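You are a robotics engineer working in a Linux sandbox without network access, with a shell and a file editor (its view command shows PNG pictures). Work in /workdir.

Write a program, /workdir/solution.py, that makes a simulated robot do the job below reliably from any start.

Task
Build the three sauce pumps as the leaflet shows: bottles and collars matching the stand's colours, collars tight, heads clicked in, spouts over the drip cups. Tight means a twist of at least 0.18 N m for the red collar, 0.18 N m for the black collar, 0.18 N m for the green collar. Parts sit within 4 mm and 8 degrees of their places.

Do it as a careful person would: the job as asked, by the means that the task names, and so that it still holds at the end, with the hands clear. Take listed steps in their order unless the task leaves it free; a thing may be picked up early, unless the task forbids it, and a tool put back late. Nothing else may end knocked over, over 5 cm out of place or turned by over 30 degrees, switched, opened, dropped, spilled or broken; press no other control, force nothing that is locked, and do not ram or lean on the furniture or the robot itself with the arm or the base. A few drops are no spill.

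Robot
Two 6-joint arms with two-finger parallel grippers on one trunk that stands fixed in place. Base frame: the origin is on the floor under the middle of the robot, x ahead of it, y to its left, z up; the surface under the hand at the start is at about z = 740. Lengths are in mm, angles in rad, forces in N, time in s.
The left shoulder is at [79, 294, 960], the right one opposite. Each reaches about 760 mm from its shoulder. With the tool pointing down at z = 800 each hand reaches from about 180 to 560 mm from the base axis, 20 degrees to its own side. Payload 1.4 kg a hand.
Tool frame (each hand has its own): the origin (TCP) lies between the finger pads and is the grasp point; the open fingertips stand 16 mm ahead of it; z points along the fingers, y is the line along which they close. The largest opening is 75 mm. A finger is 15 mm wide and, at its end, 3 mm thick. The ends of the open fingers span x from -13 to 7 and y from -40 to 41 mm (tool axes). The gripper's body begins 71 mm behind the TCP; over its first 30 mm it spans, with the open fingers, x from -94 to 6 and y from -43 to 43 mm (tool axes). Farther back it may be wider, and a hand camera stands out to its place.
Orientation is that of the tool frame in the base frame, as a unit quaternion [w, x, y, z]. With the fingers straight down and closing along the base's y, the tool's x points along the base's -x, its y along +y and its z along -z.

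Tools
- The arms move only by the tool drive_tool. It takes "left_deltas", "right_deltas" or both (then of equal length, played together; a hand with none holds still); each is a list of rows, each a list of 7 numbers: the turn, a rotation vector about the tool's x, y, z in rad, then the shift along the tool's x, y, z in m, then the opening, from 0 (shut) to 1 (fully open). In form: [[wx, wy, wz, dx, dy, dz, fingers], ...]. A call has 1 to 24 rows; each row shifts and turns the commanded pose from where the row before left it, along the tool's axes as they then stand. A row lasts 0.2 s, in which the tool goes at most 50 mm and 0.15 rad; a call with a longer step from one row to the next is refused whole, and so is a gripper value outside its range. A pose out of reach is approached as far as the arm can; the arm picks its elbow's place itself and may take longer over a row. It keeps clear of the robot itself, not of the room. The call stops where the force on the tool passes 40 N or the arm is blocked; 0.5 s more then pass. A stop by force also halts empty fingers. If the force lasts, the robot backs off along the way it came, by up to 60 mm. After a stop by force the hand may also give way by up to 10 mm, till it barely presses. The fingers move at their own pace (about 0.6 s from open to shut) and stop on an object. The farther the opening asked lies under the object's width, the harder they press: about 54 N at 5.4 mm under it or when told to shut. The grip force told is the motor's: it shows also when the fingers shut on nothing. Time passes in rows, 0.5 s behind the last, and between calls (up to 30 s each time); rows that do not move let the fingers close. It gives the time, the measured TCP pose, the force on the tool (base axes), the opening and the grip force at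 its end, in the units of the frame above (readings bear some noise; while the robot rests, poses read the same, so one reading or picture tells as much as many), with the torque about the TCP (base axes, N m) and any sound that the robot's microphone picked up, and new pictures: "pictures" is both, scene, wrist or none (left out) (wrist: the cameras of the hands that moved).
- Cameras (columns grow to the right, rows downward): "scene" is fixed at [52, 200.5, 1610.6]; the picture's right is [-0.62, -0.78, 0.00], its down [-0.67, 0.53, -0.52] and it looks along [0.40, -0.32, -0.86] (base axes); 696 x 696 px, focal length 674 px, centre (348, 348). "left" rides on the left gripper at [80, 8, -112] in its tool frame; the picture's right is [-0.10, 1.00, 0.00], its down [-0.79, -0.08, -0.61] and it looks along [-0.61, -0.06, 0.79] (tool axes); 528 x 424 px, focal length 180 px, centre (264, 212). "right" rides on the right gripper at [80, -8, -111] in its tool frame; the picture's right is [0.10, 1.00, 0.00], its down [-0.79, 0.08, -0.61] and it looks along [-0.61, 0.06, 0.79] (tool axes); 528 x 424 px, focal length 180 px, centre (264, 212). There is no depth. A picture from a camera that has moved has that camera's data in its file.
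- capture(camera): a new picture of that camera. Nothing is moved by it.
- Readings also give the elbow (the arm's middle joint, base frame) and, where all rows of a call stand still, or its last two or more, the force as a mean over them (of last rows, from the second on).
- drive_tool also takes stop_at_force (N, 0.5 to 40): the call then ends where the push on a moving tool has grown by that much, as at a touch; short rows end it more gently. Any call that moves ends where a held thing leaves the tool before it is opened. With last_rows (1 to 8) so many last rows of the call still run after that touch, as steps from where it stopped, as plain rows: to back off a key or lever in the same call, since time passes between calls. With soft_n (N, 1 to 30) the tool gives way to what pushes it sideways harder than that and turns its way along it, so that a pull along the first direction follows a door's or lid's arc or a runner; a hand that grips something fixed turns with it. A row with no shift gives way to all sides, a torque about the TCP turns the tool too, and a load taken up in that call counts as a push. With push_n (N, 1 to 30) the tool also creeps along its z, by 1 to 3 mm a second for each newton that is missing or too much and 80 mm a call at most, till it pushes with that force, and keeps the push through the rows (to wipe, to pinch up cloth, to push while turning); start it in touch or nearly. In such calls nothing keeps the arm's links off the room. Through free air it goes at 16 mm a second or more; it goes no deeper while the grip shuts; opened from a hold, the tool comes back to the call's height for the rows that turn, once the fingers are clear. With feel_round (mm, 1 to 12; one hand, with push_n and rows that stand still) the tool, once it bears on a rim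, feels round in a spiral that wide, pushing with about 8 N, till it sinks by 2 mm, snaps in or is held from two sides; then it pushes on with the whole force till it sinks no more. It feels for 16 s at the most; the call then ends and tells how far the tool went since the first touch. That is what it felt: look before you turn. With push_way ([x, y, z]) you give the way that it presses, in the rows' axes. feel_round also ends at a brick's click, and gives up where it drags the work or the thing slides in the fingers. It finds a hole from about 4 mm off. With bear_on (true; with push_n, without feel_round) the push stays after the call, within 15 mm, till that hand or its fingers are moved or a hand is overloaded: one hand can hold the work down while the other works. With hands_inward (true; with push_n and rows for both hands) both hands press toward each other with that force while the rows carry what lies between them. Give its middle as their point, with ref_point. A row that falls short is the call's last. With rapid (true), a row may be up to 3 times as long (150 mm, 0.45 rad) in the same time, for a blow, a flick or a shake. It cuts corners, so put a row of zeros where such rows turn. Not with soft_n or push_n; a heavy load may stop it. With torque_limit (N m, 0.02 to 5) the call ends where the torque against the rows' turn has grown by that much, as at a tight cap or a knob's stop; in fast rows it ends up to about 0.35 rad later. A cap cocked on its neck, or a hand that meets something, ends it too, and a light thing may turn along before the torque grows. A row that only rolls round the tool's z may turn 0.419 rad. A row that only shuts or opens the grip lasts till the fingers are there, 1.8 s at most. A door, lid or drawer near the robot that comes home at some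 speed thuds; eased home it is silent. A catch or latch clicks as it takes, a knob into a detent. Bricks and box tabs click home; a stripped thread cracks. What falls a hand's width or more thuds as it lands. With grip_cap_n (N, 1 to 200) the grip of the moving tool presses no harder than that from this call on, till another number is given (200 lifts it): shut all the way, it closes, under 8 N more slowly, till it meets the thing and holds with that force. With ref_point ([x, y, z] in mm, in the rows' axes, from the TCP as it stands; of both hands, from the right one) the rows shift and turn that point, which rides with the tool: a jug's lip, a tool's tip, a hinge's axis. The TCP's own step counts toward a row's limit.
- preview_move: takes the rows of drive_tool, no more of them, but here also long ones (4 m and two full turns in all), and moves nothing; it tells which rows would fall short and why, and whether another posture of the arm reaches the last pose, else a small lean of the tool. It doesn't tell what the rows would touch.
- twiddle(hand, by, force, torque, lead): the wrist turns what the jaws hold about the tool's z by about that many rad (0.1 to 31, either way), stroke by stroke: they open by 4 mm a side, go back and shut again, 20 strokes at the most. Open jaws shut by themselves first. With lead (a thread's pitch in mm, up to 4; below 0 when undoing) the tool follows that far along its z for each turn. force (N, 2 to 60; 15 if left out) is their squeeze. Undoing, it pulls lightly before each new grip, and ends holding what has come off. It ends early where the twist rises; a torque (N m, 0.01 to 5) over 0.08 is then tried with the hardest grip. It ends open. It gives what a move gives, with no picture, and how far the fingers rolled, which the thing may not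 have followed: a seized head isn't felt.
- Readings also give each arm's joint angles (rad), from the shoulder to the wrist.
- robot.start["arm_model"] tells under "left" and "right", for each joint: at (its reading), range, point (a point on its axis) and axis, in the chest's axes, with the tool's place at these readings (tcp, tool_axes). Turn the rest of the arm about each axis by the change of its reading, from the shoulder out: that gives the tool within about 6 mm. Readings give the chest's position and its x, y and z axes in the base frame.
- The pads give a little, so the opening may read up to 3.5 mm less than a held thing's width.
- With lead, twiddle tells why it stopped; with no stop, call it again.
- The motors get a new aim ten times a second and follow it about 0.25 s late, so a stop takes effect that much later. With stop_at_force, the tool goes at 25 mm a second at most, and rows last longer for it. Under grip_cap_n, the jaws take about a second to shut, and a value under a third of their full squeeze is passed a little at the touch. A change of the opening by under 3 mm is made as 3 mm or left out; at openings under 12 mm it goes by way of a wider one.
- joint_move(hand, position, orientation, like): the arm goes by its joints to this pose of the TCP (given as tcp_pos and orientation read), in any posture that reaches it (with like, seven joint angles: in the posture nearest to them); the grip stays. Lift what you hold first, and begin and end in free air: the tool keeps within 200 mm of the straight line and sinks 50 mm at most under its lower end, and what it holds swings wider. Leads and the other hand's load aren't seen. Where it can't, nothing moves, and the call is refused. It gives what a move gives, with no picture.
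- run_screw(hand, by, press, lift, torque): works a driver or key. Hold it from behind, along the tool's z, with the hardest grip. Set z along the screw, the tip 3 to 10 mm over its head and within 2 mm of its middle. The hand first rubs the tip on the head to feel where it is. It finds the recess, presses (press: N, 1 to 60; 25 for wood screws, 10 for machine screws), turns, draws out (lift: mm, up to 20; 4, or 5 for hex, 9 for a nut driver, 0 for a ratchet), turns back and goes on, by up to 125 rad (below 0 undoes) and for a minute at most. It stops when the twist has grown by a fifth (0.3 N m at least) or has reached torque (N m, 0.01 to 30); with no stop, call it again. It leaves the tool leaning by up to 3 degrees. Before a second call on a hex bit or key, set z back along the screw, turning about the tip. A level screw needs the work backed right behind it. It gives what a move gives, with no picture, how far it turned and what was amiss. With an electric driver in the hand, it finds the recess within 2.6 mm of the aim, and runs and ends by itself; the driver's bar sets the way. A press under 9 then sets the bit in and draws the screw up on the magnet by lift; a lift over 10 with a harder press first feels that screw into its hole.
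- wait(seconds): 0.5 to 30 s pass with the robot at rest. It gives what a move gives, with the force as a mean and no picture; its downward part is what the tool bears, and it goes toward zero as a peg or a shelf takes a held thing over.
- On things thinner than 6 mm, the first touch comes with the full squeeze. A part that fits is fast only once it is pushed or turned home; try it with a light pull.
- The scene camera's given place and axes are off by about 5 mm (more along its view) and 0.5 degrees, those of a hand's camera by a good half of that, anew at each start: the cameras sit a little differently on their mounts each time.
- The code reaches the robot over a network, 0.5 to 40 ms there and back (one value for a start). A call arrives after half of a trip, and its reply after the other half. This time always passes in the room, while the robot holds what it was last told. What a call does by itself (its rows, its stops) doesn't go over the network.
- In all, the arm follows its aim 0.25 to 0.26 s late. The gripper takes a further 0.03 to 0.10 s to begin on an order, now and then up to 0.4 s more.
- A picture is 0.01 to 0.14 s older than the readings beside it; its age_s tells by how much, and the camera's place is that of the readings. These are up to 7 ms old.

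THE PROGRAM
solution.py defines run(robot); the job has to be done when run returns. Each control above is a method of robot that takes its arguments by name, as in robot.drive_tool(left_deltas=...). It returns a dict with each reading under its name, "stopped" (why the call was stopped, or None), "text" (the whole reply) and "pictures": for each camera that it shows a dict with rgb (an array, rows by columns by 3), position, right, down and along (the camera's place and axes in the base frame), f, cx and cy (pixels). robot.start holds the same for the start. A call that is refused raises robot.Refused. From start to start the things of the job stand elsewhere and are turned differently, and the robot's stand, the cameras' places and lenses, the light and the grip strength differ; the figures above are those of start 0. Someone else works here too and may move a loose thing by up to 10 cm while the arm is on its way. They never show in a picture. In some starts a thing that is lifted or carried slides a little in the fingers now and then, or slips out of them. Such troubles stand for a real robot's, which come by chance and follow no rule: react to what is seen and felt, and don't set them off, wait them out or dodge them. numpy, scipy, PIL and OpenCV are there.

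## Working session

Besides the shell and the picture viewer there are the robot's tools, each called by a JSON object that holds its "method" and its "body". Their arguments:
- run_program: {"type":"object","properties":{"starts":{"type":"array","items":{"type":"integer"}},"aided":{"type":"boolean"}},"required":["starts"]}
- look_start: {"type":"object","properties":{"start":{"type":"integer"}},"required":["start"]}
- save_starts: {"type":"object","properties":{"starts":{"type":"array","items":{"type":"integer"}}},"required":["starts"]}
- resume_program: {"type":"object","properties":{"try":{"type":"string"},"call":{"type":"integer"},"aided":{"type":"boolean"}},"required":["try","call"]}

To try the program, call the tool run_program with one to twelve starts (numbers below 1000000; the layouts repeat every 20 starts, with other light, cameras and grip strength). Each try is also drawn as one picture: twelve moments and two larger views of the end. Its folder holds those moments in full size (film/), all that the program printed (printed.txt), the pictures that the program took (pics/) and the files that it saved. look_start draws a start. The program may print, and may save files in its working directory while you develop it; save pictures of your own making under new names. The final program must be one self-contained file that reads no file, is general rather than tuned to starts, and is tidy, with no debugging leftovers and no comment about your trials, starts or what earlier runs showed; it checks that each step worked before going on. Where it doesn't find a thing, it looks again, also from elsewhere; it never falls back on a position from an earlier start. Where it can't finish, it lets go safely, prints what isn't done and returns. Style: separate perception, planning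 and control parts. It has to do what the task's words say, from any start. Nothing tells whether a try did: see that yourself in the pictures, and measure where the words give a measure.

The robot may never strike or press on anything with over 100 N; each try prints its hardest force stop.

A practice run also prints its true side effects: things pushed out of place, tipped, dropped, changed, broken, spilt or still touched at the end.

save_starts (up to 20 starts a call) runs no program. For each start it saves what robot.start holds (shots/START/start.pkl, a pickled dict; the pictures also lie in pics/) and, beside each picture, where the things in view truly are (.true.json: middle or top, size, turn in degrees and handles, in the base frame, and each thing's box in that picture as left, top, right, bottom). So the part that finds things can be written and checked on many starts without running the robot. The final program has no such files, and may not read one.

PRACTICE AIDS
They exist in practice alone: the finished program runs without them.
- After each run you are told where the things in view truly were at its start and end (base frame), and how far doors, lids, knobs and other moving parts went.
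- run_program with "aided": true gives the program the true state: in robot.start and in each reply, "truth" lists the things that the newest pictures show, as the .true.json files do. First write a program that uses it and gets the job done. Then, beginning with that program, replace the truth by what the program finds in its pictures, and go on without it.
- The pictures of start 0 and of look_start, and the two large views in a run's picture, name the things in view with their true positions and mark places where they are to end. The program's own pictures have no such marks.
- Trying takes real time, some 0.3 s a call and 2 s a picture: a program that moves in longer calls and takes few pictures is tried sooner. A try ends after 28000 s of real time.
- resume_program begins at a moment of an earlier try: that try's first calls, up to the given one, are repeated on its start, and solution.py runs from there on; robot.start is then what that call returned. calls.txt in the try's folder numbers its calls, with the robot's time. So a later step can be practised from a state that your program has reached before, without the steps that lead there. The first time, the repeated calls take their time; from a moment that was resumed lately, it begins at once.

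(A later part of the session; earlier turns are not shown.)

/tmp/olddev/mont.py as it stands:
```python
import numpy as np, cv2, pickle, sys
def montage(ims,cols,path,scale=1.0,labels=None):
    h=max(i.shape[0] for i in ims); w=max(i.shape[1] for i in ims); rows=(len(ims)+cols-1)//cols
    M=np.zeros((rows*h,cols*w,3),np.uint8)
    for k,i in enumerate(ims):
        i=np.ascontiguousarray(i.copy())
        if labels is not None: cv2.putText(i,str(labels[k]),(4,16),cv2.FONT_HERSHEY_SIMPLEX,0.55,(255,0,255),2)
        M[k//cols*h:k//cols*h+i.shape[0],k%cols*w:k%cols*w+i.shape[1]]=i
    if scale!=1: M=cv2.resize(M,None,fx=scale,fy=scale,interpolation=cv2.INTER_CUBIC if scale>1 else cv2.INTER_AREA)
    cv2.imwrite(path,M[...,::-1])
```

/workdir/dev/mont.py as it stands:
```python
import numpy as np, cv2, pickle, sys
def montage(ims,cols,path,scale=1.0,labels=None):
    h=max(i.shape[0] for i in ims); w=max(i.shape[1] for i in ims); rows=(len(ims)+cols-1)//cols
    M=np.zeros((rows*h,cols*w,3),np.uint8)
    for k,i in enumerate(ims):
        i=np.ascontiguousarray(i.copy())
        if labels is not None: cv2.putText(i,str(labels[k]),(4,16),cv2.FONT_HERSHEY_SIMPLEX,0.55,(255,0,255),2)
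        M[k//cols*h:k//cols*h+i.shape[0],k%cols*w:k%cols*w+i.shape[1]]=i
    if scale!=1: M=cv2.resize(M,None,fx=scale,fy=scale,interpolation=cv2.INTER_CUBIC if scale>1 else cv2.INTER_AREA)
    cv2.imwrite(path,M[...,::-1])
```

```bash
cd /workdir && cat src/e_world.py src/f_track.py
```

```text
from d_vision import *
from dbg import P, D6, snap, tell_truth, describe, checkpoint  #dbg

# ======================================================================================================================
# Perception: what is known of the room, and where the hands' cameras are in it
# ======================================================================================================================


class World:
    """unseen holds room that is shunned till it has been looked at, and doubted the places where a part was not.

    first_place is the pose at which the board lay at the start.
    """

    def __init__(self, base_pose):
        self.base_pose = base_pose
        self.arms = [ArmState(name, base_pose) for name in ("left", "right")]
        self.parts, self.obstacles, self.unseen, self.doubted = [], [], [], []
        self.scene_pose, self.first_place = None, np.eye(4)
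        self.rejected = []  #dbg

    def bodies(self, without=()):
        """All that rests in the room."""
        held = [arm.held for arm in self.arms]
        return FIXTURE + self.obstacles + [p for p in self.parts if p not in held and p not in without]

    def all_but(self, part):
        """Everything else that may hide a part, held things too."""
        return FIXTURE + self.obstacles + [p for p in self.parts if p is not part]

    def other(self, arm):
        return self.arms[1 - self.arms.index(arm)]

    def missing(self):
        return list((Counter(KIT) - Counter(part.kind for part in self.parts)).elements())

    def loose(self):
        return [body for body in self.bodies() if isinstance(body, Part) and body.station is None]

    def seated(self, name, colour):
        return next((part for part in self.parts if part.kind.name == name and part.station == colour), None)

    def stack(self, name, colour):
        """The parts of a pump that guide the named one, the foremost first."""
        return [self.seated(guide, colour) for guide in FITTINGS[name].guides]

    def spot(self, name, colour, level):
        """The point at a level on the axis along which the named part goes in."""
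        for guide in self.stack(name, colour)[:1]:
            return apply(guide.pose, on_axis(level - guide.pose[2, 3]))
        return np.array([RING_X if name == CUP.name else POCKET_X, STATION_Y[colour], level])

    def board_shift(self):
        """How far the rack has come from its first place."""
        rack = np.array([RACK_X, HOLDER_YS[1], 0])
        return norm(apply(self.first_place, rack) - rack)

    def forget(self, part):
        self.parts.remove(part)
        self.doubted.append(part.middle)


def fit_mount(arm, pictures, openings):
    """Finds where the hand's camera sits from the outlines of the fingers."""
    views = [View(picture, arm.mount) for picture in pictures]

    def measure(pose, about):
        pairs = []
        for view, opening in zip(views, openings):
            view.pose, bodies = pose, GRIPPER.bodies(np.eye(4), opening)[:3]
            edges = Edges(view, bodies[:2], bodies)
            pairs.append((edges, -edges.jacobian(about)))
        return pairs

    return fit_pose(arm.mount, np.zeros(3), spread(0.1 * DEG, 1.5), measure, (5, 3, 2, 1, 0.7))


def hand_view(world, arm, picture, unsure=()):
    """A hand camera's picture with its true pose, found from what rests in it; the arm's calibration learns from it."""
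    tool_in_camera = inverse(arm.mount)
    guess, pivot = arm.tool @ arm.mount, tool_in_camera[:3, 3]
    view = View(picture, guess, GRIPPER.bodies(tool_in_camera, arm.opening)[:3], world.other(arm).bodies())
    scene, doubt = world.bodies(), arm.model.doubt(arm.q)
    if arm.held:
        scene = scene + [Body(arm.held.shape, arm.tool @ arm.in_hand)]
    blur = view.focal * (np.sqrt(doubt.diagonal()[:3].max()) + np.sqrt(doubt.diagonal()[3:].max()) / 300)
    marks = FIXTURE if len(Edges(view, FIXTURE, scene)) > 350 else world.bodies(unsure)
    fit = fit_camera(view, marks, scene, doubt, (2.5, 1.2, 0.7), pivot) if blur < 3.5 else Fit(guess, None)
    if fit.support < 0.45:
        first, view.pose = fit, guess
        search_camera(view, 4 * doubt, pivot)
        fit = max(first, fit_camera(view, marks, scene, doubt, (6, 3, 1.5, 1, 0.7), pivot), key=lambda f: f.support)
    view.located = fit.support > 0.33 and fit.count > 25
    view.pose, view.fit = fit.pose if view.located else guess, fit
    if view.located:
        arm.saw_tool_at(view.pose @ tool_in_camera, fit.information / 4 + np.linalg.inv(spread(0.1, 100)))
    return view


def scene_view(world, picture):
    view = View(picture, world.base_pose @ picture_pose(picture) if world.scene_pose is None else world.scene_pose)
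    view.others = [body for arm in world.arms for body in arm.bodies()]
    return view


def locate_scene_camera(world, view):
    world.scene_pose = fit_camera(view, FIXTURE, world.bodies(), spread(0.03, 15), (8, 4, 2, 1, 0.7)).pose


def follow_board(world, view):
    """The board is loose. If the fixed camera shows it pushed, all that does not ride on it gets its new place."""
    others = [body for body in world.all_but(None) if body not in FIXTURE]

    def fit(turn, way, widths):
        covariance = np.diag(np.square([1e-5, 1e-5, turn, way, way, 1e-3]))
        return fit_body([view], FIXTURE[0], others, covariance, widths, along=FIXTURE[1:])

    still, pushed = fit(1e-5, 1e-3, (1,)), fit(0.05, 20, (14, 7, 3, 1.5, 1))
    if pushed.support < max(0.3, still.support + 0.08):
        return
    back = inverse(pushed.pose)
    P('BOARD MOVED', pose_step(np.eye(4), pushed.pose) * D6, still.support, pushed.support)  #dbg
    view.pose = world.scene_pose = back @ world.scene_pose
    world.first_place = back @ world.first_place
    for body in world.obstacles + world.unseen + [part for part in world.loose() if ground(part.middle) < 0]:
        body.pose = back @ body.pose
    for arm in world.arms:
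        arm.model.move_frame(back)
        arm.seen_miss = np.zeros(6)
from f_detect import *

# ======================================================================================================================
# Perception: keeping track of the parts that are known
# ======================================================================================================================

FINE, COARSE = (2.5, 1.2, 0.7, 0.6), (6, 3, 1.5, 1, 0.7)


def farthest_shift(part, pose):
    """How far a part's surface would have to go for it to take this pose; a turn that does not show is left out."""
    if not part.kind.turns:
        pose = frame(rot_between(part.pose[:3, 2], pose[:3, 2]) @ part.pose[:3, :3], pose[:3, 3])
    return norm(apply(pose, part.kind.corners) - apply(part.pose, part.kind.corners)).max()


def lookalikes(part):
    """Other poses for which a loose part may have been mistaken, or into which it may have sunk."""
    kind, poses = part.kind, [] if part.kind in (SPRING, TUBE) else [flipped(part.kind, part.pose)]
    if kind is HEAD:
        poses += [*spun(part.pose, 10), *spun(poses[0], 2)]
    if kind.hover(part.pose) > 2:
        poses.append(laid_to_rest(kind, shift(-kind.hover(part.pose) * EZ) @ part.pose))
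    return poses


def refit_resting(world, part, views, turn=2 * DEG, way=1.5, rivals=()):
    """Corrects the pose of a part that lies loose, if the views bear it out; a rival pose has to fit clearly better."""
    scene = world.all_but(part)
    fit = fit_part(views, part, scene, turn, way, (3, 1.5, 1, 0.7))
    for pose in rivals:
        rival = fit_part(views, Part(part.kind, pose), scene, 3 * turn, 1.5 * way, COARSE)
        lead = plausibility(part.kind, rival) - plausibility(part.kind, fit)
        if rival.support > 0.4 and lead > 0.04 and rival.count > 0.6 * fit.count:
            P('  rival', fit.count, fit.support, rival.count, rival.support)  #dbg
            fit = rival
    P('  refit', part.kind, pose_step(part.pose @ shift(part.shape.centre), fit.pose @ shift(part.shape.centre)) * D6, fit.count, fit.support)  #dbg
    if fit.good:
        part.pose = fit.pose
    snap(views[0], [part], world.bodies(), 'refit', part.middle)  #dbg
    return fit


def refit_seated(world, part, views, way, along=()):
    """Corrects the place of a part that stands plumb, and of those that go along with it.

    way is the doubt about it: one number, or one along the first view's line of sight and one across it.
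    """
    centre = on_axis(part.shape.centre[2])
    sight, deep = axes_from(EZ, apply(part.pose, centre) - views[0].eye), np.broadcast_to(way, 2)
    covariance = block_diag(np.diag(np.square([0.001, 0.001, 0.03])), sight * np.square([deep[1], deep[0], 0.4]) @ sight.T)
    fit = fit_body(views, part, [body for body in world.all_but(part) if body not in along], covariance, FINE, centre, along)
    P('  seated' if not along else '  track', part.kind, apply(fit.pose, centre) - apply(part.pose, centre), fit.count, fit.support)  #dbg
    if fit.usable:
        moved = upright(apply(fit.pose, centre) * (1, 1, 0) + part.pose[2, 3] * EZ, heading(fit.pose[:3, 0]))
        motion = moved @ inverse(part.pose)
        for body in (part, *along):
            body.pose = motion @ body.pose
    return fit


def refit_level(world, collar, views):
    """A loose collar rests higher by up to a pitch, as the starts of the threads happen to meet."""
    def support(pose):
        return fit_body(views, Body(collar.shape, pose), world.all_but(collar), spread(0.002, 0.3), FINE[1:]).support

    higher = shift(0.8 * THREAD_PITCH * EZ) @ collar.pose
    if support(higher) > support(collar.pose) + 0.1:
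        collar.pose = higher


def refit_head(world, head, views, reach=np.pi):
    """Turns a seated head to where the views show its spout. Till it is clicked in, it leans and swings freely."""
    scene, covariance = world.all_but(head), np.diag(np.square([0.05, 0.05, 0.15, 0.7, 0.7, 0.8]))
    angles = heading(head.pose[:3, 0]) + np.arange(-reach, reach, 12 * DEG)
    fit = max((fit_body(views, Body(head.shape, pose), scene, covariance, (4, 2, 1, 0.7), np.zeros(3))
               for pose in upright(head.pose[:3, 3], angles)), key=lambda fit: fit.merit)
    P('  head', pose_step(head.pose, fit.pose) * D6, 'heading', np.degrees(heading(fit.pose[:3, 0])), fit.count, fit.support, tell_truth(head))  #dbg
    if fit.good:
        head.pose = upright(head.pose[:3, 3], heading(fit.pose[:3, 0]))
    return fit


def steer_by(world, arm, view, stack, point):
    """Corrects the hand's pose, across the line of sight to a point, by where a pump's parts show in its view."""
    sight = axes_from(point - view.eye, EZ)
    covariance = block_diag((0.25 * DEG) ** 2 * np.eye(3), sight * np.square([1.5, 1.5, 0.1]) @ sight.T)
    fit = fit_body([view], stack[0], [body for body in world.all_but(stack[0]) if body not in stack], covariance, FINE,
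                   apply(inverse(stack[0].pose), point), stack[1:])
    P('  steer', apply(fit.pose @ inverse(stack[0].pose), point) - point, fit.count, fit.support)  #dbg
    if fit.usable:
        back = stack[0].pose @ inverse(fit.pose)
        view.pose = back @ view.pose
        arm.saw_tool_at(back @ arm.tool)


def fit_held(world, arm, view, swing, slide, widths):
    """The held part's pose, if it may have swung between the pads and slid across the line of sight."""
    part, tool = arm.held, arm.tool[:3, :3]
    sight = axes_from(apply(part.pose, arm.site) - view.eye, tool[:, 1])
    covariance = block_diag(tool * np.square([0.7 * DEG, swing, 0.7 * DEG]) @ tool.T,
                            sight * np.square([slide, 0.5, 0.05]) @ sight.T)
    return fit_body([view], part, world.all_but(part), covariance, widths, arm.site)


def set_held(arm, pose):
    P('  in hand', arm.held.kind, pose_step(arm.in_hand @ shift(arm.site), inverse(arm.tool) @ pose @ shift(arm.site)) * D6)  #dbg
    arm.held.pose, arm.in_hand = pose, inverse(arm.tool) @ pose


def refit_held(world, arm, view):
    """Corrects the held part's pose in the hand a little; tells whether the view showed it."""
    fit = fit_held(world, arm, view, 0.7 * DEG, 1.2, FINE)
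    shown = fit.support > 0.25 and fit.count > 6
    if shown:
        set_held(arm, fit.pose)
    return shown


def notice_slip(world, arm, view):
    """Corrects the held part's pose in the hand only if another one fits clearly better; tells whether it did.

    A picture hardly shows a slip along the line of sight, so that share is inferred: things slip downward.
    """
    part = arm.held
    firm = fit_held(world, arm, view, 0.3 * DEG, 0.4, FINE[1:])
    slipped = max((fit_held(world, arm, view, *doubt) for doubt in (
        (3 * DEG, 2, FINE), (8 * DEG, 5, COARSE), (20 * DEG, 8, (12, *COARSE)))), key=lambda fit: fit.support)
    moved = farthest_shift(part, slipped.pose)
    P('  slip?', firm.count, firm.support, slipped.count, slipped.support, moved)  #dbg
    slid = slipped.good and slipped.support - firm.support > max(0.37 * slipped.support, 5.5 / slipped.count) and moved > 1
    if slid:
        site, closing = apply(part.pose, arm.site), arm.tool[:3, 1]
        sight, down = unit(site - view.eye), closing * closing[2] - EZ
        shown = down - sight * (sight @ down)
        fall = max(0, (apply(slipped.pose, arm.site) - site) @ shown / (shown @ shown + 0.05))
        set_held(arm, shift(fall * (sight @ down) * sight) @ slipped.pose)
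        refit_held(world, arm, view)
    snap(view, [part], world.all_but(None), 'slipped' if slid else 'held', part.middle)  #dbg
    return slid


def check_loose_parts(world, views, low, high):
    """Corrects the loose parts between two corners, and strikes out those that the views show to be gone."""
    for part in world.loose():
        near = best_views(views, part, 5) if (part.middle > low).all() and (part.middle < high).all() else []
        if near:
            fit = refit_resting(world, part, near, 4 * DEG, 2.5, lookalikes(part))
            if fit.count > 60 and fit.support < 0.3:
                world.parts.remove(part)
                P('  struck out', part.kind, part.middle)  #dbg


def seat_of(world, part, colour):
    """The pose, nearest in its heading, at which a part sits in a pump."""
    name = part.kind.name
    lowest = {"collar": TIGHT_LEVEL, "head": CLICKED_LEVEL}.get(name, FITTINGS[name].seat)
    highest = FITTINGS[name].seat + THREAD_PITCH * (name == "collar")
    level = lowest if part.fast else np.clip(part.pose[2, 3], lowest, highest)
    return upright(world.spot(name, colour, level), heading(part.pose[:3, 0]))


def spout_miss(head):
    """The angle by which a head has to turn for its spout to be over the cup."""
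    return wrap(SPOUT_HEADING - heading(head.pose[:3, 0]))


def is_done(part):
    """Whether a part that sits in its pump needs no more work."""
    if part.kind is HEAD:
        return part.fast and abs(spout_miss(part)) < 5 * DEG
    return part.fast or part.kind.name != "collar"


def holds_spring(world, tube, views):
    """Whether a coil shows in a tube's mouth, which is dark and smooth when empty; None if no view shows the mouth."""
    scene, fillings = [body for body in world.all_but(tube) if body.shape is not SPRING.shape], []
    for view in best_views(views, tube, 5):
        pose = fit_body([view], tube, scene, spread(0.002, 1), FINE).pose
        rim, coil = (apply(pose, circle_points(on_axis(TUBE_HEIGHT), EZ, radius, 20)[0]) for radius in (9, 5.6))
        pixels, depth = view.project(np.array([rim, coil]))
        shown = view.inside(pixels, depth).all() and (first_hits(scene + view.robot, view.eye, rim - view.eye)[0] > 1).all()
        if shown and 2 * BORE_RADIUS * view.focal / depth.mean() * unit(view.eye - rim[0])[2] > 9:
            rim, coil = view.colours(pixels)
            fillings.append((np.percentile(coil[:, 0], 80) + np.median(coil[:, 3])) / np.percentile(rim[:, 0], 70))
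    P('  mouth', tube.station, np.array(fillings) * 100)  #dbg
    return np.median(fillings) > 0.6 if fillings else None


def sits_right(world, part, views):
    """Whether the views bear out that a part sits in its pump; its pose and those of the parts under it follow them."""
    name = part.kind.name
    stack, part.pose = world.stack(name, part.station), seat_of(world, part, part.station)
    if part.kind is HEAD:
        refit_seated(world, stack[0], views, 1.5, stack[1:])
        part.pose = seat_of(world, part, part.station)
        fit = refit_head(world, part, views)
        snap(views[0], [Body(part.shape, fit.pose)], world.all_but(part), 'sits', part.middle)  #dbg
        return fit.support > 0.42 and gap_between(fit.pose, part.pose)[0] < 3.5
    if part.kind is SPRING:
        refit_seated(world, stack[0], views, 1.5, [*stack[1:], part])
        snap(views[0], [part], world.bodies(), 'sits', part.middle)  #dbg
        return bool(holds_spring(world, stack[0], views))
    if stack:
        refit_seated(world, part, views, 1.5, stack)
    if name == "collar" and not part.fast:
        refit_level(world, part, views)
    seat = seat_of(world, part, part.station)
    seated = refit_seated(world, part, views, 0.5 if stack else 2.0)
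    free = fit_body(views, part, world.all_but(part), spread(10 * DEG, 5), COARSE)
    P('  sits?', part.kind, part.pose[:3, 3] - seat[:3, 3], np.degrees(heading(part.pose[:3, 0])), seated.count, seated.support, 'free', free.support, pose_step(part.pose, free.pose) * D6, tell_truth(part))  #dbg
    snap(views[0], [part], world.bodies(), 'sits', part.middle)  #dbg
    astray = free.support > seated.support + 0.15 and farthest_shift(part, free.pose) > FITTINGS[name].snug
    on_ring = part.kind is CUP and angle_between(free.pose[:3, 2], EZ) > 4 * DEG and free.pose[2, 3] > seat[2, 3] + 0.4
    if free.good and (astray or on_ring):
        part.pose = free.pose
        return False
    return seated.support > 0.2 and norm(part.pose[:2, 3] - seat[:2, 3]) < 3.7


def check_pumps(world, views):
    """Strikes out each pump whose bottle the views show to be gone from its pocket."""
    for colour in STATION_Y:
        bottle = world.seated("bottle", colour)
        if bottle:
            fit = fit_body(best_views(views, bottle, 4), bottle, world.all_but(bottle), spread(0.02, 1.5), (3, 1.5, 1, 0.7))
            P('  pump', colour, fit.count, fit.support)  #dbg
            if fit.count > 100 and fit.support < 0.2:
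                world.parts = [part for part in world.parts if part.station != colour or part.kind is CUP]


def check_springs(world, views):
    """Brings the record in line with what the mouths of the open pumps show."""
    for colour in STATION_Y:
        if all(world.stack("spring", colour)) and not world.seated("head", colour):
            seat = Part(SPRING, upright(world.spot("spring", colour, FITTINGS["spring"].seat)))
            filled, seat.station = holds_spring(world, world.seated("tube", colour), views), colour
            if filled is not None:
                world.parts = [part for part in world.parts if part.kind is not SPRING or norm(part.middle - seat.middle) > 9]
                world.parts += [seat] if filled else []


def recognise_seated(world):
    """Gives a station to each part that was taken for loose but sits in an empty place of a pump."""
    for name, colour in itertools.product(FITTINGS, STATION_Y):
        for part in world.loose():
            if part.kind.name == name != "spring" and part.kind.colour in ("", colour) and all(world.stack(name, colour)):
                miss = farthest_shift(part, seat_of(world, part, colour))
                if not world.seated(name, colour) and miss < FITTINGS[name].snug:
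                    part.station = colour
```

```bash
cd /workdir && cat src/f_detect.py
```

```text
from e_world import *

# ======================================================================================================================
# Perception: finding the loose things
# ======================================================================================================================


STAR = np.array([way for way in itertools.product((-1, 0, 1), repeat=3) if any(way)], float)


def ramp(value, low, high):
    return np.clip((value - low) / (high - low), 0, 1)


def blurred(image, sigma):
    return cv2.GaussianBlur(np.asarray(image, np.float32), (0, 0), sigma)


def find_leaflet(views):
    """The leaflet as a body, from the step in brightness along its outline; None if it does not show."""
    t = np.linspace(-0.92, 0.92, 12)
    u, v = np.r_[t, t, -1 + 0 * t, 1 + 0 * t], np.r_[0 * t, 1 + 0 * t, 0.5 + t / 2, 0.5 + t / 2]
    outward = np.repeat([[0, -1], [0, 1], [-1, 0], [1, 0]], len(t), 0) / (LEAFLET_HALF, LEAFLET_LENGTH)
    pairs = np.vstack([leaflet_face(*(np.c_[u, v] + way * outward).T) for way in (-8, 8)])
    paper = []
    for view in views:
        level = cv2.morphologyEx(np.log(view.balanced().min(-1) + 10), cv2.MORPH_CLOSE, np.ones((5, 5)))
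        paper.append(np.where(view.covered(view.robot + FIXTURE, 3), np.nan, blurred(level, 1)).astype(np.float32))

    def score(places):
        points, total = apply(upright(np.c_[places[:, :2], np.full(len(places), TABLE_Z)], places[:, 2]), pairs), 0
        for view, level in zip(views, paper):
            pixels, depth = view.project(points)
            inner, outer = np.split(np.where(view.inside(pixels, depth), sample(level, pixels), np.nan), 2, 1)
            total = total + np.nansum(np.clip(inner - outer, -0.05, 0.15), 1)
        return total

    grid = np.stack(np.meshgrid(np.arange(140.0, 320, 8), np.arange(-330.0, 331, 8), np.arange(-0.5, 0.51, 0.04)), -1)
    grid = grid.reshape(-1, 3)
    best = grid[np.concatenate([score(part) for part in np.array_split(grid, 8)]).argmax()]
    leaflet = Body(leaflet_shape(), upright((best[0], best[1], TABLE_Z), best[2]))
    fit = fit_body(views, leaflet, FIXTURE, np.diag(np.r_[3e-4, 3e-4, 0.03, 8, 8, 0.1] ** 2), (5, 3, 1.5, 1))
    return Body(leaflet.shape, fit.pose) if fit.support > 0.4 and fit.count > 40 else None


def render(view, bodies, step=2):
    """Depth and material of these bodies and the table, at every step-th pixel."""
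    rows, columns = np.mgrid[:view.size[1] // step, :view.size[0] // step]
    rays = view.rays(np.c_[columns.ravel(), rows.ravel()] * step + (step - 1) / 2)
    covered = view.covered(bodies, 1)[::step, ::step][:rows.shape[0], :rows.shape[1]].ravel()
    depth, material = np.full(len(rays), np.inf), np.zeros(len(rays), int)
    depth[covered], material[covered], _ = first_hits(bodies, view.eye, rays[covered])
    return depth.reshape(rows.shape), material.reshape(rows.shape)


def local_level(image, weight, sigma):
    """The smooth level of an image among the weighted pixels; small things that stand out are left out of it."""
    small, weight = (cv2.resize(a.astype(np.float32), None, fx=0.25, fy=0.25, interpolation=cv2.INTER_AREA)
                     for a in (image * weight, weight))
    small, trust = small / np.maximum(weight, 1e-6), weight
    for tolerance in (0.12, 0.06, 0.04):
        level = blurred(small * trust, sigma / 4) / np.maximum(blurred(trust, sigma / 4), 1e-6)
        trust = weight / (1 + ((small - level) / tolerance) ** 4)
    return cv2.resize(level, image.shape[::-1], interpolation=cv2.INTER_LINEAR)


class Evidence:
    """For each material and each pixel of a view: whether a part of it shows there (-1 to 1), and how much that says."""

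    def __init__(self, view, bodies):
        self.view = view
        depth, behind = render(view, bodies)
        self.depth, self.behind = (cv2.resize(a, tuple(view.size), interpolation=cv2.INTER_NEAREST)
                                   for a in (np.minimum(depth, 1e4).astype(np.float32), behind.astype(np.uint8)))
        self.free = ~view.covered(view.robot, 3)
        self.on_table = self.depth > 9e3
        red, green, blue = cv2.split(np.log(blurred(view.balanced(), 0.7) + 6))
        self.warm, self.yellow, light = red - green, green - blue, (red + green + blue) / 3
        board = (self.behind == BROWN) & self.free & (np.abs(self.warm - 0.3) < 0.15)
        self.light = light - (np.percentile(light[board], 70) if board.sum() > 300 else 4.6)
        self.neutral = 1 - ramp(np.hypot(self.warm, self.yellow), 0.14, 0.26)

    def near(self, mask, pixels):
        return cv2.dilate(mask.astype(np.uint8), np.ones((2 * pixels + 1,) * 2, np.uint8)) > 0

    def _coloured(self, material):
        if material == YELLOW:
            return ramp(self.yellow, 0.45, 0.7) * (1 - ramp(self.warm, 0.45, 0.6)) * ramp(self.warm, -0.1, 0.05)
        return ramp(self.warm, 0.5, 0.75) if material == RED else ramp(-self.warm, 0.15, 0.35)

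    def _black(self):
        share = (1 - ramp(np.hypot(self.warm, self.yellow) + 0.12 * self.light, 0.12, 0.24)) * ramp(-self.light, -0.1, 0.3)
        return share, np.where((self.behind == GREY) & ~self.on_table & (share > 0.3), 0.1, 1)

    def _white(self):
        table = self.on_table & self.free & (self.neutral > 0.5) & (self.light > -0.1)
        tint = self.warm + self.yellow
        stands_out = self.light - local_level(self.light, table, 14) + tint - local_level(tint, table, 20)
        on_board = self.neutral * ramp(self.light, -0.25, 0.1)
        share = np.where(self.on_table, self.neutral * (0.3 * ramp(np.abs(stands_out), 0.03, 0.1) +
                                                        0.7 * ramp(stands_out, 0.03, 0.12)), on_board)
        unclear = self.near(self.on_table, 1) & self.near(~self.on_table, 1) | (self.behind == GREY) & ~self.on_table
        return share, np.where(unclear & (self.neutral > 0.5), 0, np.where(self.on_table, 0.6, 1))

    def _coil(self):
        level = self.view.balanced().mean(-1)
        speckle = blurred(np.abs(level - cv2.medianBlur(level, 5)), 1.0)
        plain = self.free & ((self.behind == BROWN) | self.on_table)
        speckle = speckle / max(np.median(speckle[plain]), 0.25)
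        borders = cv2.morphologyEx(self.behind, cv2.MORPH_GRADIENT, np.ones((5, 5), np.uint8)) > 0
        greyer = 1 - ramp(self.warm + self.yellow, 0.25, 0.5)
        share = np.where(self.on_table, 1, greyer) * ramp(speckle, 1.4, 3.2)
        return share, np.where((borders | ~plain) & (share > 0.3), 0.03, 1)

    def votes(self, material):
        """Weighted vote, weight and depth of what is known, as the channels of one image."""
        if material in (RED, GREEN, YELLOW):
            share, weight = self._coloured(material), 1.0
        else:
            share, weight = {BLACK: self._black, WHITE: self._white, COIL: self._coil}[material]()
        unclear = self.near(self.behind == material, 1) | self.near((self.behind == PAPER) | (self.behind == UNKNOWN), 3)
        weight = weight * self.free * np.where(unclear, share < 0.3, 1)
        weight = weight * (1 - 0.7 * sum(self._coloured(m) for m in (RED, GREEN, YELLOW) if m != material).clip(0, 1))
        return cv2.merge([np.asarray(a, np.float32) for a in ((2 * share - 1) * weight, weight, self.depth)])


def vote(evidence, images, points):
    """How much the views agree that a table of points lies within parts, from -1 to 1."""
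    total = np.zeros(points.shape[:-1] + (2,), np.float32)
    for seen, image in zip(evidence, images):
        view = seen.view
        local = cv2.transform(points, inverse(view.pose)[:3].astype(np.float32))
        depth = np.maximum(local[..., 2], 1)
        pixels = local[..., :2] * (np.float32(view.focal) / depth)[..., None] + view.centre.astype(np.float32)
        found = cv2.remap(image, pixels, None, cv2.INTER_NEAREST)
        sharpness = (depth > 15) * (depth < found[..., 2] + 3) / (1 + (depth / np.float32(1.6 * view.focal)) ** 2)
        total += found[..., :2] * sharpness[..., None]
    return total[..., 0] / (total[..., 1] + 0.35)


class Cloud:
    """The votes of some views for one material, on a grid over a part of the room."""

    def __init__(self, evidence, material, low, high, step):
        self.low, self.step = np.asarray(low, float), step
        self.points = np.stack(np.meshgrid(*[np.arange(a, b, step, dtype=np.float32) for a, b in zip(low, high)],
                                           indexing="ij"), -1)
        table = self.points.reshape(len(self.points), -1, 3)
        self.values = vote(evidence, [seen.votes(material) for seen in evidence], table).reshape(self.points.shape[:3])

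    def at(self, points):
        places = np.moveaxis((points - self.low) / self.step, -1, 0)
        return ndimage.map_coordinates(self.values, places, order=1, cval=-1.0)

    def clear(self, body, margin):
        """Takes the votes out of and around a body."""
        corners = (apply(body.pose, body.shape.corners) - self.low) / self.step
        block = tuple(slice(max(int(a) - 3, 0), max(int(b) + 4, 0)) for a, b in zip(corners.min(0), corners.max(0)))
        values = self.values[block]
        distance = body.distance(self.points[block].reshape(-1, 3), margin + 1).reshape(values.shape)
        values[distance < margin] = np.minimum(values[distance < margin], 0)
        values[distance < -1.5] = -1

    def peaks(self, size, count):
        smooth = ndimage.gaussian_filter(self.values, 0.45 * size / self.step, mode="constant", cval=-1)
        found = np.nonzero((smooth == ndimage.maximum_filter(smooth, 5)) & (smooth > 0.02))
        return self.points[found][np.argsort(-smooth[found])[:count]].astype(float)

    def likeness(self, kind, poses):
        """How well a part at each pose fills the votes, stands out from them, and could lie still."""
        filled = self.at(apply(poses, kind.core)).mean(-1) - np.maximum(self.at(apply(poses, kind.halo)), 0).mean(-1)
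        resting = np.exp(40 * (kind.nearest_rest(poses)[..., 2] - 1))
        resting = resting * np.where(poses[..., 2, 2] > 0.9, 2 if kind.stands else 1, 1)
        return filled + 0.08 * resting - 0.02 * np.clip(np.abs(kind.hover(poses)) - 1, 0, 8)

    def matches(self, kind, peak, random):
        """The few poses about a peak at which a part of this kind is most likely, with their likeness."""
        turns = Rotation.random(400 if kind.turns == 0 else 1500, random).as_matrix()
        poses = frame(turns, peak - turns @ kind.anchor)
        poses = np.concatenate([poses, shift(-kind.hover(poses)[:, None] * EZ) @ poses])
        poses, found = poses[np.argsort(-self.likeness(kind, poses))[:200]], []
        while len(poses) and len(found) < 4:
            pose = poses[0]
            unlike = poses[:, :3, 2] @ pose[:3, 2] < 0.7
            poses = poses[unlike | (poses[:, :3, 0] @ pose[:3, 0] < 0.7) & (kind.turns == 1)]
            for scale in 0.75 ** np.arange(9):
                steps = np.vstack([np.zeros(6), random.normal(size=(50, 6))]) * scale * np.repeat([0.22, 5], 3)
                trials = pose @ shift(kind.anchor) @ frame(rot(steps[:, :3]), steps[:, 3:]) @ shift(-kind.anchor)
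                likeness = self.likeness(kind, trials)
                pose = trials[likeness.argmax()]
            found.append((likeness.max(), kind, pose))
        return found


def find_heaps(world, views, low, high):
    """Bodies about what is coloured and too big to be a part, such as a cloth."""
    scene, heaps = world.bodies(), []
    evidence = [Evidence(view, scene) for view in views]
    clouds = [Cloud(evidence, material, low, high, 8.0) for material in (RED, GREEN, YELLOW)]
    labels, count = ndimage.label(ndimage.binary_opening(np.max([cloud.values for cloud in clouds], 0) > 0.3))
    for points in (clouds[0].points[labels == k + 1] for k in range(count)):
        if len(points) > 800:
            shape, cells = Shape(UNKNOWN), np.floor(points[:, :2] / 64)
            for cell in np.unique(cells, axis=0):
                inside = points[(cells == cell).all(1)]
                inside = np.vstack([inside, inside * (1, 1, 0) + TABLE_Z * EZ])
                outer = inside[np.unique((inside @ unit(STAR).T).argmax(0))]
                shape.hull(*[outer + 5 * way for way in np.vstack([np.eye(3), -np.eye(3)])])
            heaps.append(Body(shape.finish(), np.eye(4)))
    return heaps


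def best_views(views, body, count):
    """The views that show the most of a body."""
    def worth(view):
        pixels, depth = view.project(body.middle)
        shown = view.inside(pixels, depth, -30) and len(Edges(view, [body], FIXTURE + [body]))
        return shown * view.focal / (abs(depth) + 100)

    worths = np.array([worth(view) for view in views])
    return [views[k] for k in np.argsort(-worths)[:count] if worths[k] > 0]


def laid_to_rest(kind, pose):
    """The nearest pose at which the part lies still on the ground, or stands plumb in a holder."""
    pose = turned(pose, rot_between(kind.nearest_rest(pose), EZ), apply(pose, kind.anchor))
    hover = kind.hover(pose)
    if kind is TUBE and pose[2, 2] > 0.9 and norm(IN_RACK - pose[:3, 3]).min() < 9:
        return shift((IN_RACK[0, 2] - pose[2, 3]) * EZ) @ pose
    return shift(-hover * EZ) @ pose if hover < 4 else pose


def flipped(kind, pose):
    return turned(pose, rot(np.pi * pose[:3, 0]), apply(pose, kind.shape.centre if kind is TUBE else kind.anchor))


def spun(pose, count):
    """The pose turned about its own axis, in so many steps all round."""
    return pose @ upright(np.zeros(3), np.arange(1, count) * 2 * np.pi / count)


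def plausibility(kind, fit):
    """The support of a fit. A part that is made to stand needs much more of it to be taken as upside down."""
    return fit.support - 0.25 * (kind.stands and fit.pose[2, 2] < -0.5)


def may_lean(kind, pose, scene):
    """Whether a part at this pose is near a step in the ground, or near something that could prop it up."""
    skin, props = apply(pose, kind.skin), [body for body in scene if body is not FIXTURE[0]]
    return np.ptp(ground(skin)) > 0 or min(body.distance(skin, 6).min() for body in props) < 5


def fit_part(views, part, scene, turn, way, widths):
    """The best fit near the part's pose; one at rest is preferred to a free one that is hardly better."""
    free = fit_body(views, part, scene, spread(turn, way), widths)
    resting = laid_to_rest(part.kind, free.pose)
    if gap_between(resting, free.pose)[1] > 2.5 * turn:
        return free
    level = fit_body(views, Body(part.shape, resting), scene, np.diag(np.r_[0.004, 0.004, turn, way, way, 0.4] ** 2),
                     widths[-3:])
    level.support += 0.03
    return free if free.support > level.support + (0 if may_lean(part.kind, level.pose, scene) else 0.09) else level


def find_parts(world, views, wanted, low, high):
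    """Adds to the world those of the wanted kinds, all of one material, that the views show."""
    scene, random = world.bodies(), np.random.default_rng(0)
    cloud = Cloud([Evidence(view, scene) for view in views], wanted[0].material, low, high, 4.0)
    for body in scene:
        cloud.clear(body, 0)
    wanted, found = list(wanted), []
    groups = [[option for kind in dict.fromkeys(wanted) for option in cloud.matches(kind, peak, random)]
              for peak in cloud.peaks(wanted[0].thickness, 4 + 2 * len(wanted))]
    while wanted and groups:
        groups = [sorted(((cloud.likeness(kind, pose), kind, pose) for _, kind, pose in group if kind in wanted),
                         key=lambda option: -option[0]) for group in groups]
        groups = sorted(filter(None, groups), key=lambda group: group[0][0])
        if not groups or groups[-1][0][0] < -0.1:
            break
        rivals = groups.pop()
        rivals = [option[1:] for option in rivals[:4] if option[0] > rivals[0][0] - 0.25]
        rivals.append((rivals[0][0], flipped(*rivals[0])))
        rivals += [(kind, turn) for kind, pose in rivals if kind is HEAD for turn in spun(pose, 2)]
        near, judged = best_views(views, Part(*rivals[0]), 7), []
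        for kind, pose in rivals:
            fit = fit_part(near, Part(kind, pose), scene, 0.2, 4, (3, 1.5, 1, 0.7))
            judged.append((2 * plausibility(kind, fit) + cloud.likeness(kind, fit.pose), fit, kind))
        merit, fit, kind = max(judged, key=lambda entry: entry[0])
        part = Part(kind, fit.pose)
        part.faint = merit < 1.6
        part.debug = (merit, fit.support, fit.count, sorted(round(j[0], 2) for j in judged))  #dbg
        doubts = sum(norm(part.middle - place) < 15 for place in world.doubted)
        known = any((other.distance(apply(part.pose, kind.core), 1) < 0).mean() > 0.35
                    for other in world.parts + found if other.kind.name == kind.name)
        afloat = kind.hover(part.pose) > 30 and min(body.distance(apply(part.pose, kind.skin), 9).min() for body in scene) > 6
        plain = kind is SPRING and cloud.likeness(kind, part.pose) < 0.3
        if merit > 0.95 + 0.15 * doubts and fit.support > 0.3 and not (known or afloat or plain):
            found.append(part)
            wanted.remove(kind)
            scene.append(part)
            cloud.clear(part, 6)
        else:  #dbg
            world.rejected.append(part)  #dbg
    world.parts += found
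    for part in found: P('  found', part.kind, part.middle, 'up', part.pose[2, 2], np.array(part.debug[:2]) * 10, tell_truth(part))  #dbg


def find_racked_tubes(world, views):
    """Tubes that hang in the rack hardly stand out from the table behind them, so each hole is tried by outlines."""
    for tube in (Part(TUBE, upright(place)) for place in IN_RACK):
        near = best_views(views, tube, 7)
        if near and TUBE in world.missing() and all(norm(part.middle - tube.middle) > 20 for part in world.parts):
            fit = fit_part(near, tube, world.bodies(), 0.03, 1, (2, 1, 0.7))
            if fit.count > 120 and fit.support > 0.42:
                world.parts.append(Part(TUBE, fit.pose))
                world.parts[-1].debug = (2, fit.support, fit.count, [])  #dbg
                P('  found racked', tube.middle, fit.support)  #dbg


def find_missing(world, views, low, high, names=tuple(FITTINGS)):
    """Adds to the world the missing parts, of these names, that the views show between two corners."""
    if TUBE.name in names:
        find_racked_tubes(world, views)
    for name in ("bottle", "drip cup", "collar", "tube", "spring"):
        missing = [kind for kind in world.missing() if kind.name in names]
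        missing = [kind for kind in missing if kind.name == name or (name, kind) == ("tube", HEAD)]
        for material in dict.fromkeys(kind.material for kind in missing):
            find_parts(world, views, [kind for kind in missing if kind.material == material], low, high)
```

```bash
cd /workdir; sleep 240; cat /tmp/det.out; ls runs/044_start68/cp | sort -n | head -30 | tr '\n' ' '; cat dev/replay.py
```

```text
 3 MISSING tube; rejected tube [-41.  35.  19.] 0.80 0.25; tube [-49. -39.  20.] 0.65 0.21; tube [-19. -29.  19.] 0.67 0.22
 3 spring        [ 180. -318.   -3.] tilt   90 | err  73.1 tilt   0 of 3 | merit 1.23 sup 0.32 n 121
 6 green bottle  [208. 295.  18.] tilt   90 | err  25.1 tilt  90 of 1 | merit 1.12 sup 0.36 n 512
 6 red collar    [ 77. 335.  21.] tilt   90 | err  17.6 tilt   0 of 1 | merit 1.21 sup 0.37 n 265
 7 spring        [222. 119.  -3.] tilt   90 | err 254.6 tilt   0 of 3 | merit 1.38 sup 0.42 n 115
 8 drip cup      [-169.  229.    7.] tilt   23 | err   4.0 tilt  32 of 3 | merit 1.18 sup 0.44 n 296
 8 tube          [ 163. -168.   11.] tilt   83 | err   6.4 tilt  89 of 3 | merit 1.55 sup 0.58 n 317
12 MISSING head; rejected head [-16.  -9.  17.] 0.96 0.29; head [-156. -223.  -11.] 0.28 0.28; head [-143. -195.    6.] 0.75 0.32
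59.pkl 126.pkl 168.pkl 218.pkl 242.pkl 270.pkl 325.pkl 351.pkl 369.pkl 394.pkl 423.pkl 451.pkl 504.pkl 540.pkl 616.pkl 645.pkl 720.pkl 755.pkl 830.pkl 871.pkl 962.pkl 994.pkl 999.pkl 1014.pkl 1028.pkl 1042.pkl 1057.pkl 1099.pkl 1117.pkl 1147.pkl "rebuild located views of earlier runs"
import sys; sys.path[:0]=['/workdir/src','/workdir/dev']
import dbg,glob,os,re,json,pickle,gzip
from m_job import *
from dv import draw,around,crop
from mont import montage
dbg.P=lambda *a:None
import e_world,f_detect,f_track
for m in (e_world,f_detect,f_track): m.P=lambda *a:None; m.snap=lambda *a,**k:None
def lines(run): return [(int(l[1:5]),' '.join(l.split(']',1)[1].split())) for l in open(f'/workdir/runs/{run}/out.txt') if l.startswith('[')]
def cps(run): return sorted(int(os.path.basename(f)[:-4]) for f in glob.glob(f'/workdir/runs/{run}/cp/*.pkl'))
def job_at(run,call): return dbg.restore(f'/workdir/runs/{run}/cp/{max(c for c in cps(run) if c<=call)}.pkl')
import functools
@functools.cache
def pic_names(run):
    F=sorted((f[:-4] for f in glob.glob(f'/workdir/runs/{run}/pics/*.png') if not os.path.basename(f).startswith('000')),key=lambda f:int(os.path.basename(f).split('_')[0]))
    C=[int(l.split()[0]) for l in open(f'/workdir/runs/{run}/calls.txt') if l.strip().endswith('capture')]
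    assert len(F)==len(C),(len(F),len(C)); return dict(zip(C,F))
def picture(run,call,cam):
    f=pic_names(run)[call]; assert cam in f; p=json.load(open(f+'.json')); p['rgb']=cv2.imread(f+'.png')[...,::-1].copy(); return p
def put_arm(job,run,call,arm,opening):
    p=picture(run,call,arm.name)
    if not hasattr(arm,'nominal'):
        s=int(run.split('start')[1]); st=pickle.load(open(f'/workdir/shots/{s%20}/start.pkl','rb'))
        arm.nominal=inverse(reading_pose(st,arm.name))@picture_pose(st['pictures'][arm.name])
    arm.q=arm.chain.inverse((picture_pose(p)@inverse(arm.nominal))[None])[0][0]; arm.opening=opening
    return p
def view_at(job,run,call,arm,opening,unsure=()):
    p=put_arm(job,run,call,arm,opening); arm.model.wander=None
    return hand_view(job.world,arm,p,unsure)
def dump(obj,path):
    import b_models as m
    K=dbg.kinds()
    class Pk(pickle.Pickler):
        def persistent_id(s,o):
            if isinstance(o,m.Kind): return ('k',str(o))
            if isinstance(o,m.Shape):
                for n,k in K.items():
                    if k.shape is o: return ('s',n)
                for n,k in enumerate([*m.GRIPPER.fingers,m.GRIPPER.palm,m.GRIPPER.camera]):
                    if k is o: return ('g',n)
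    with gzip.open(path,'wb',compresslevel=1) as f: Pk(f).dump((obj,0))
load=dbg.restore
```

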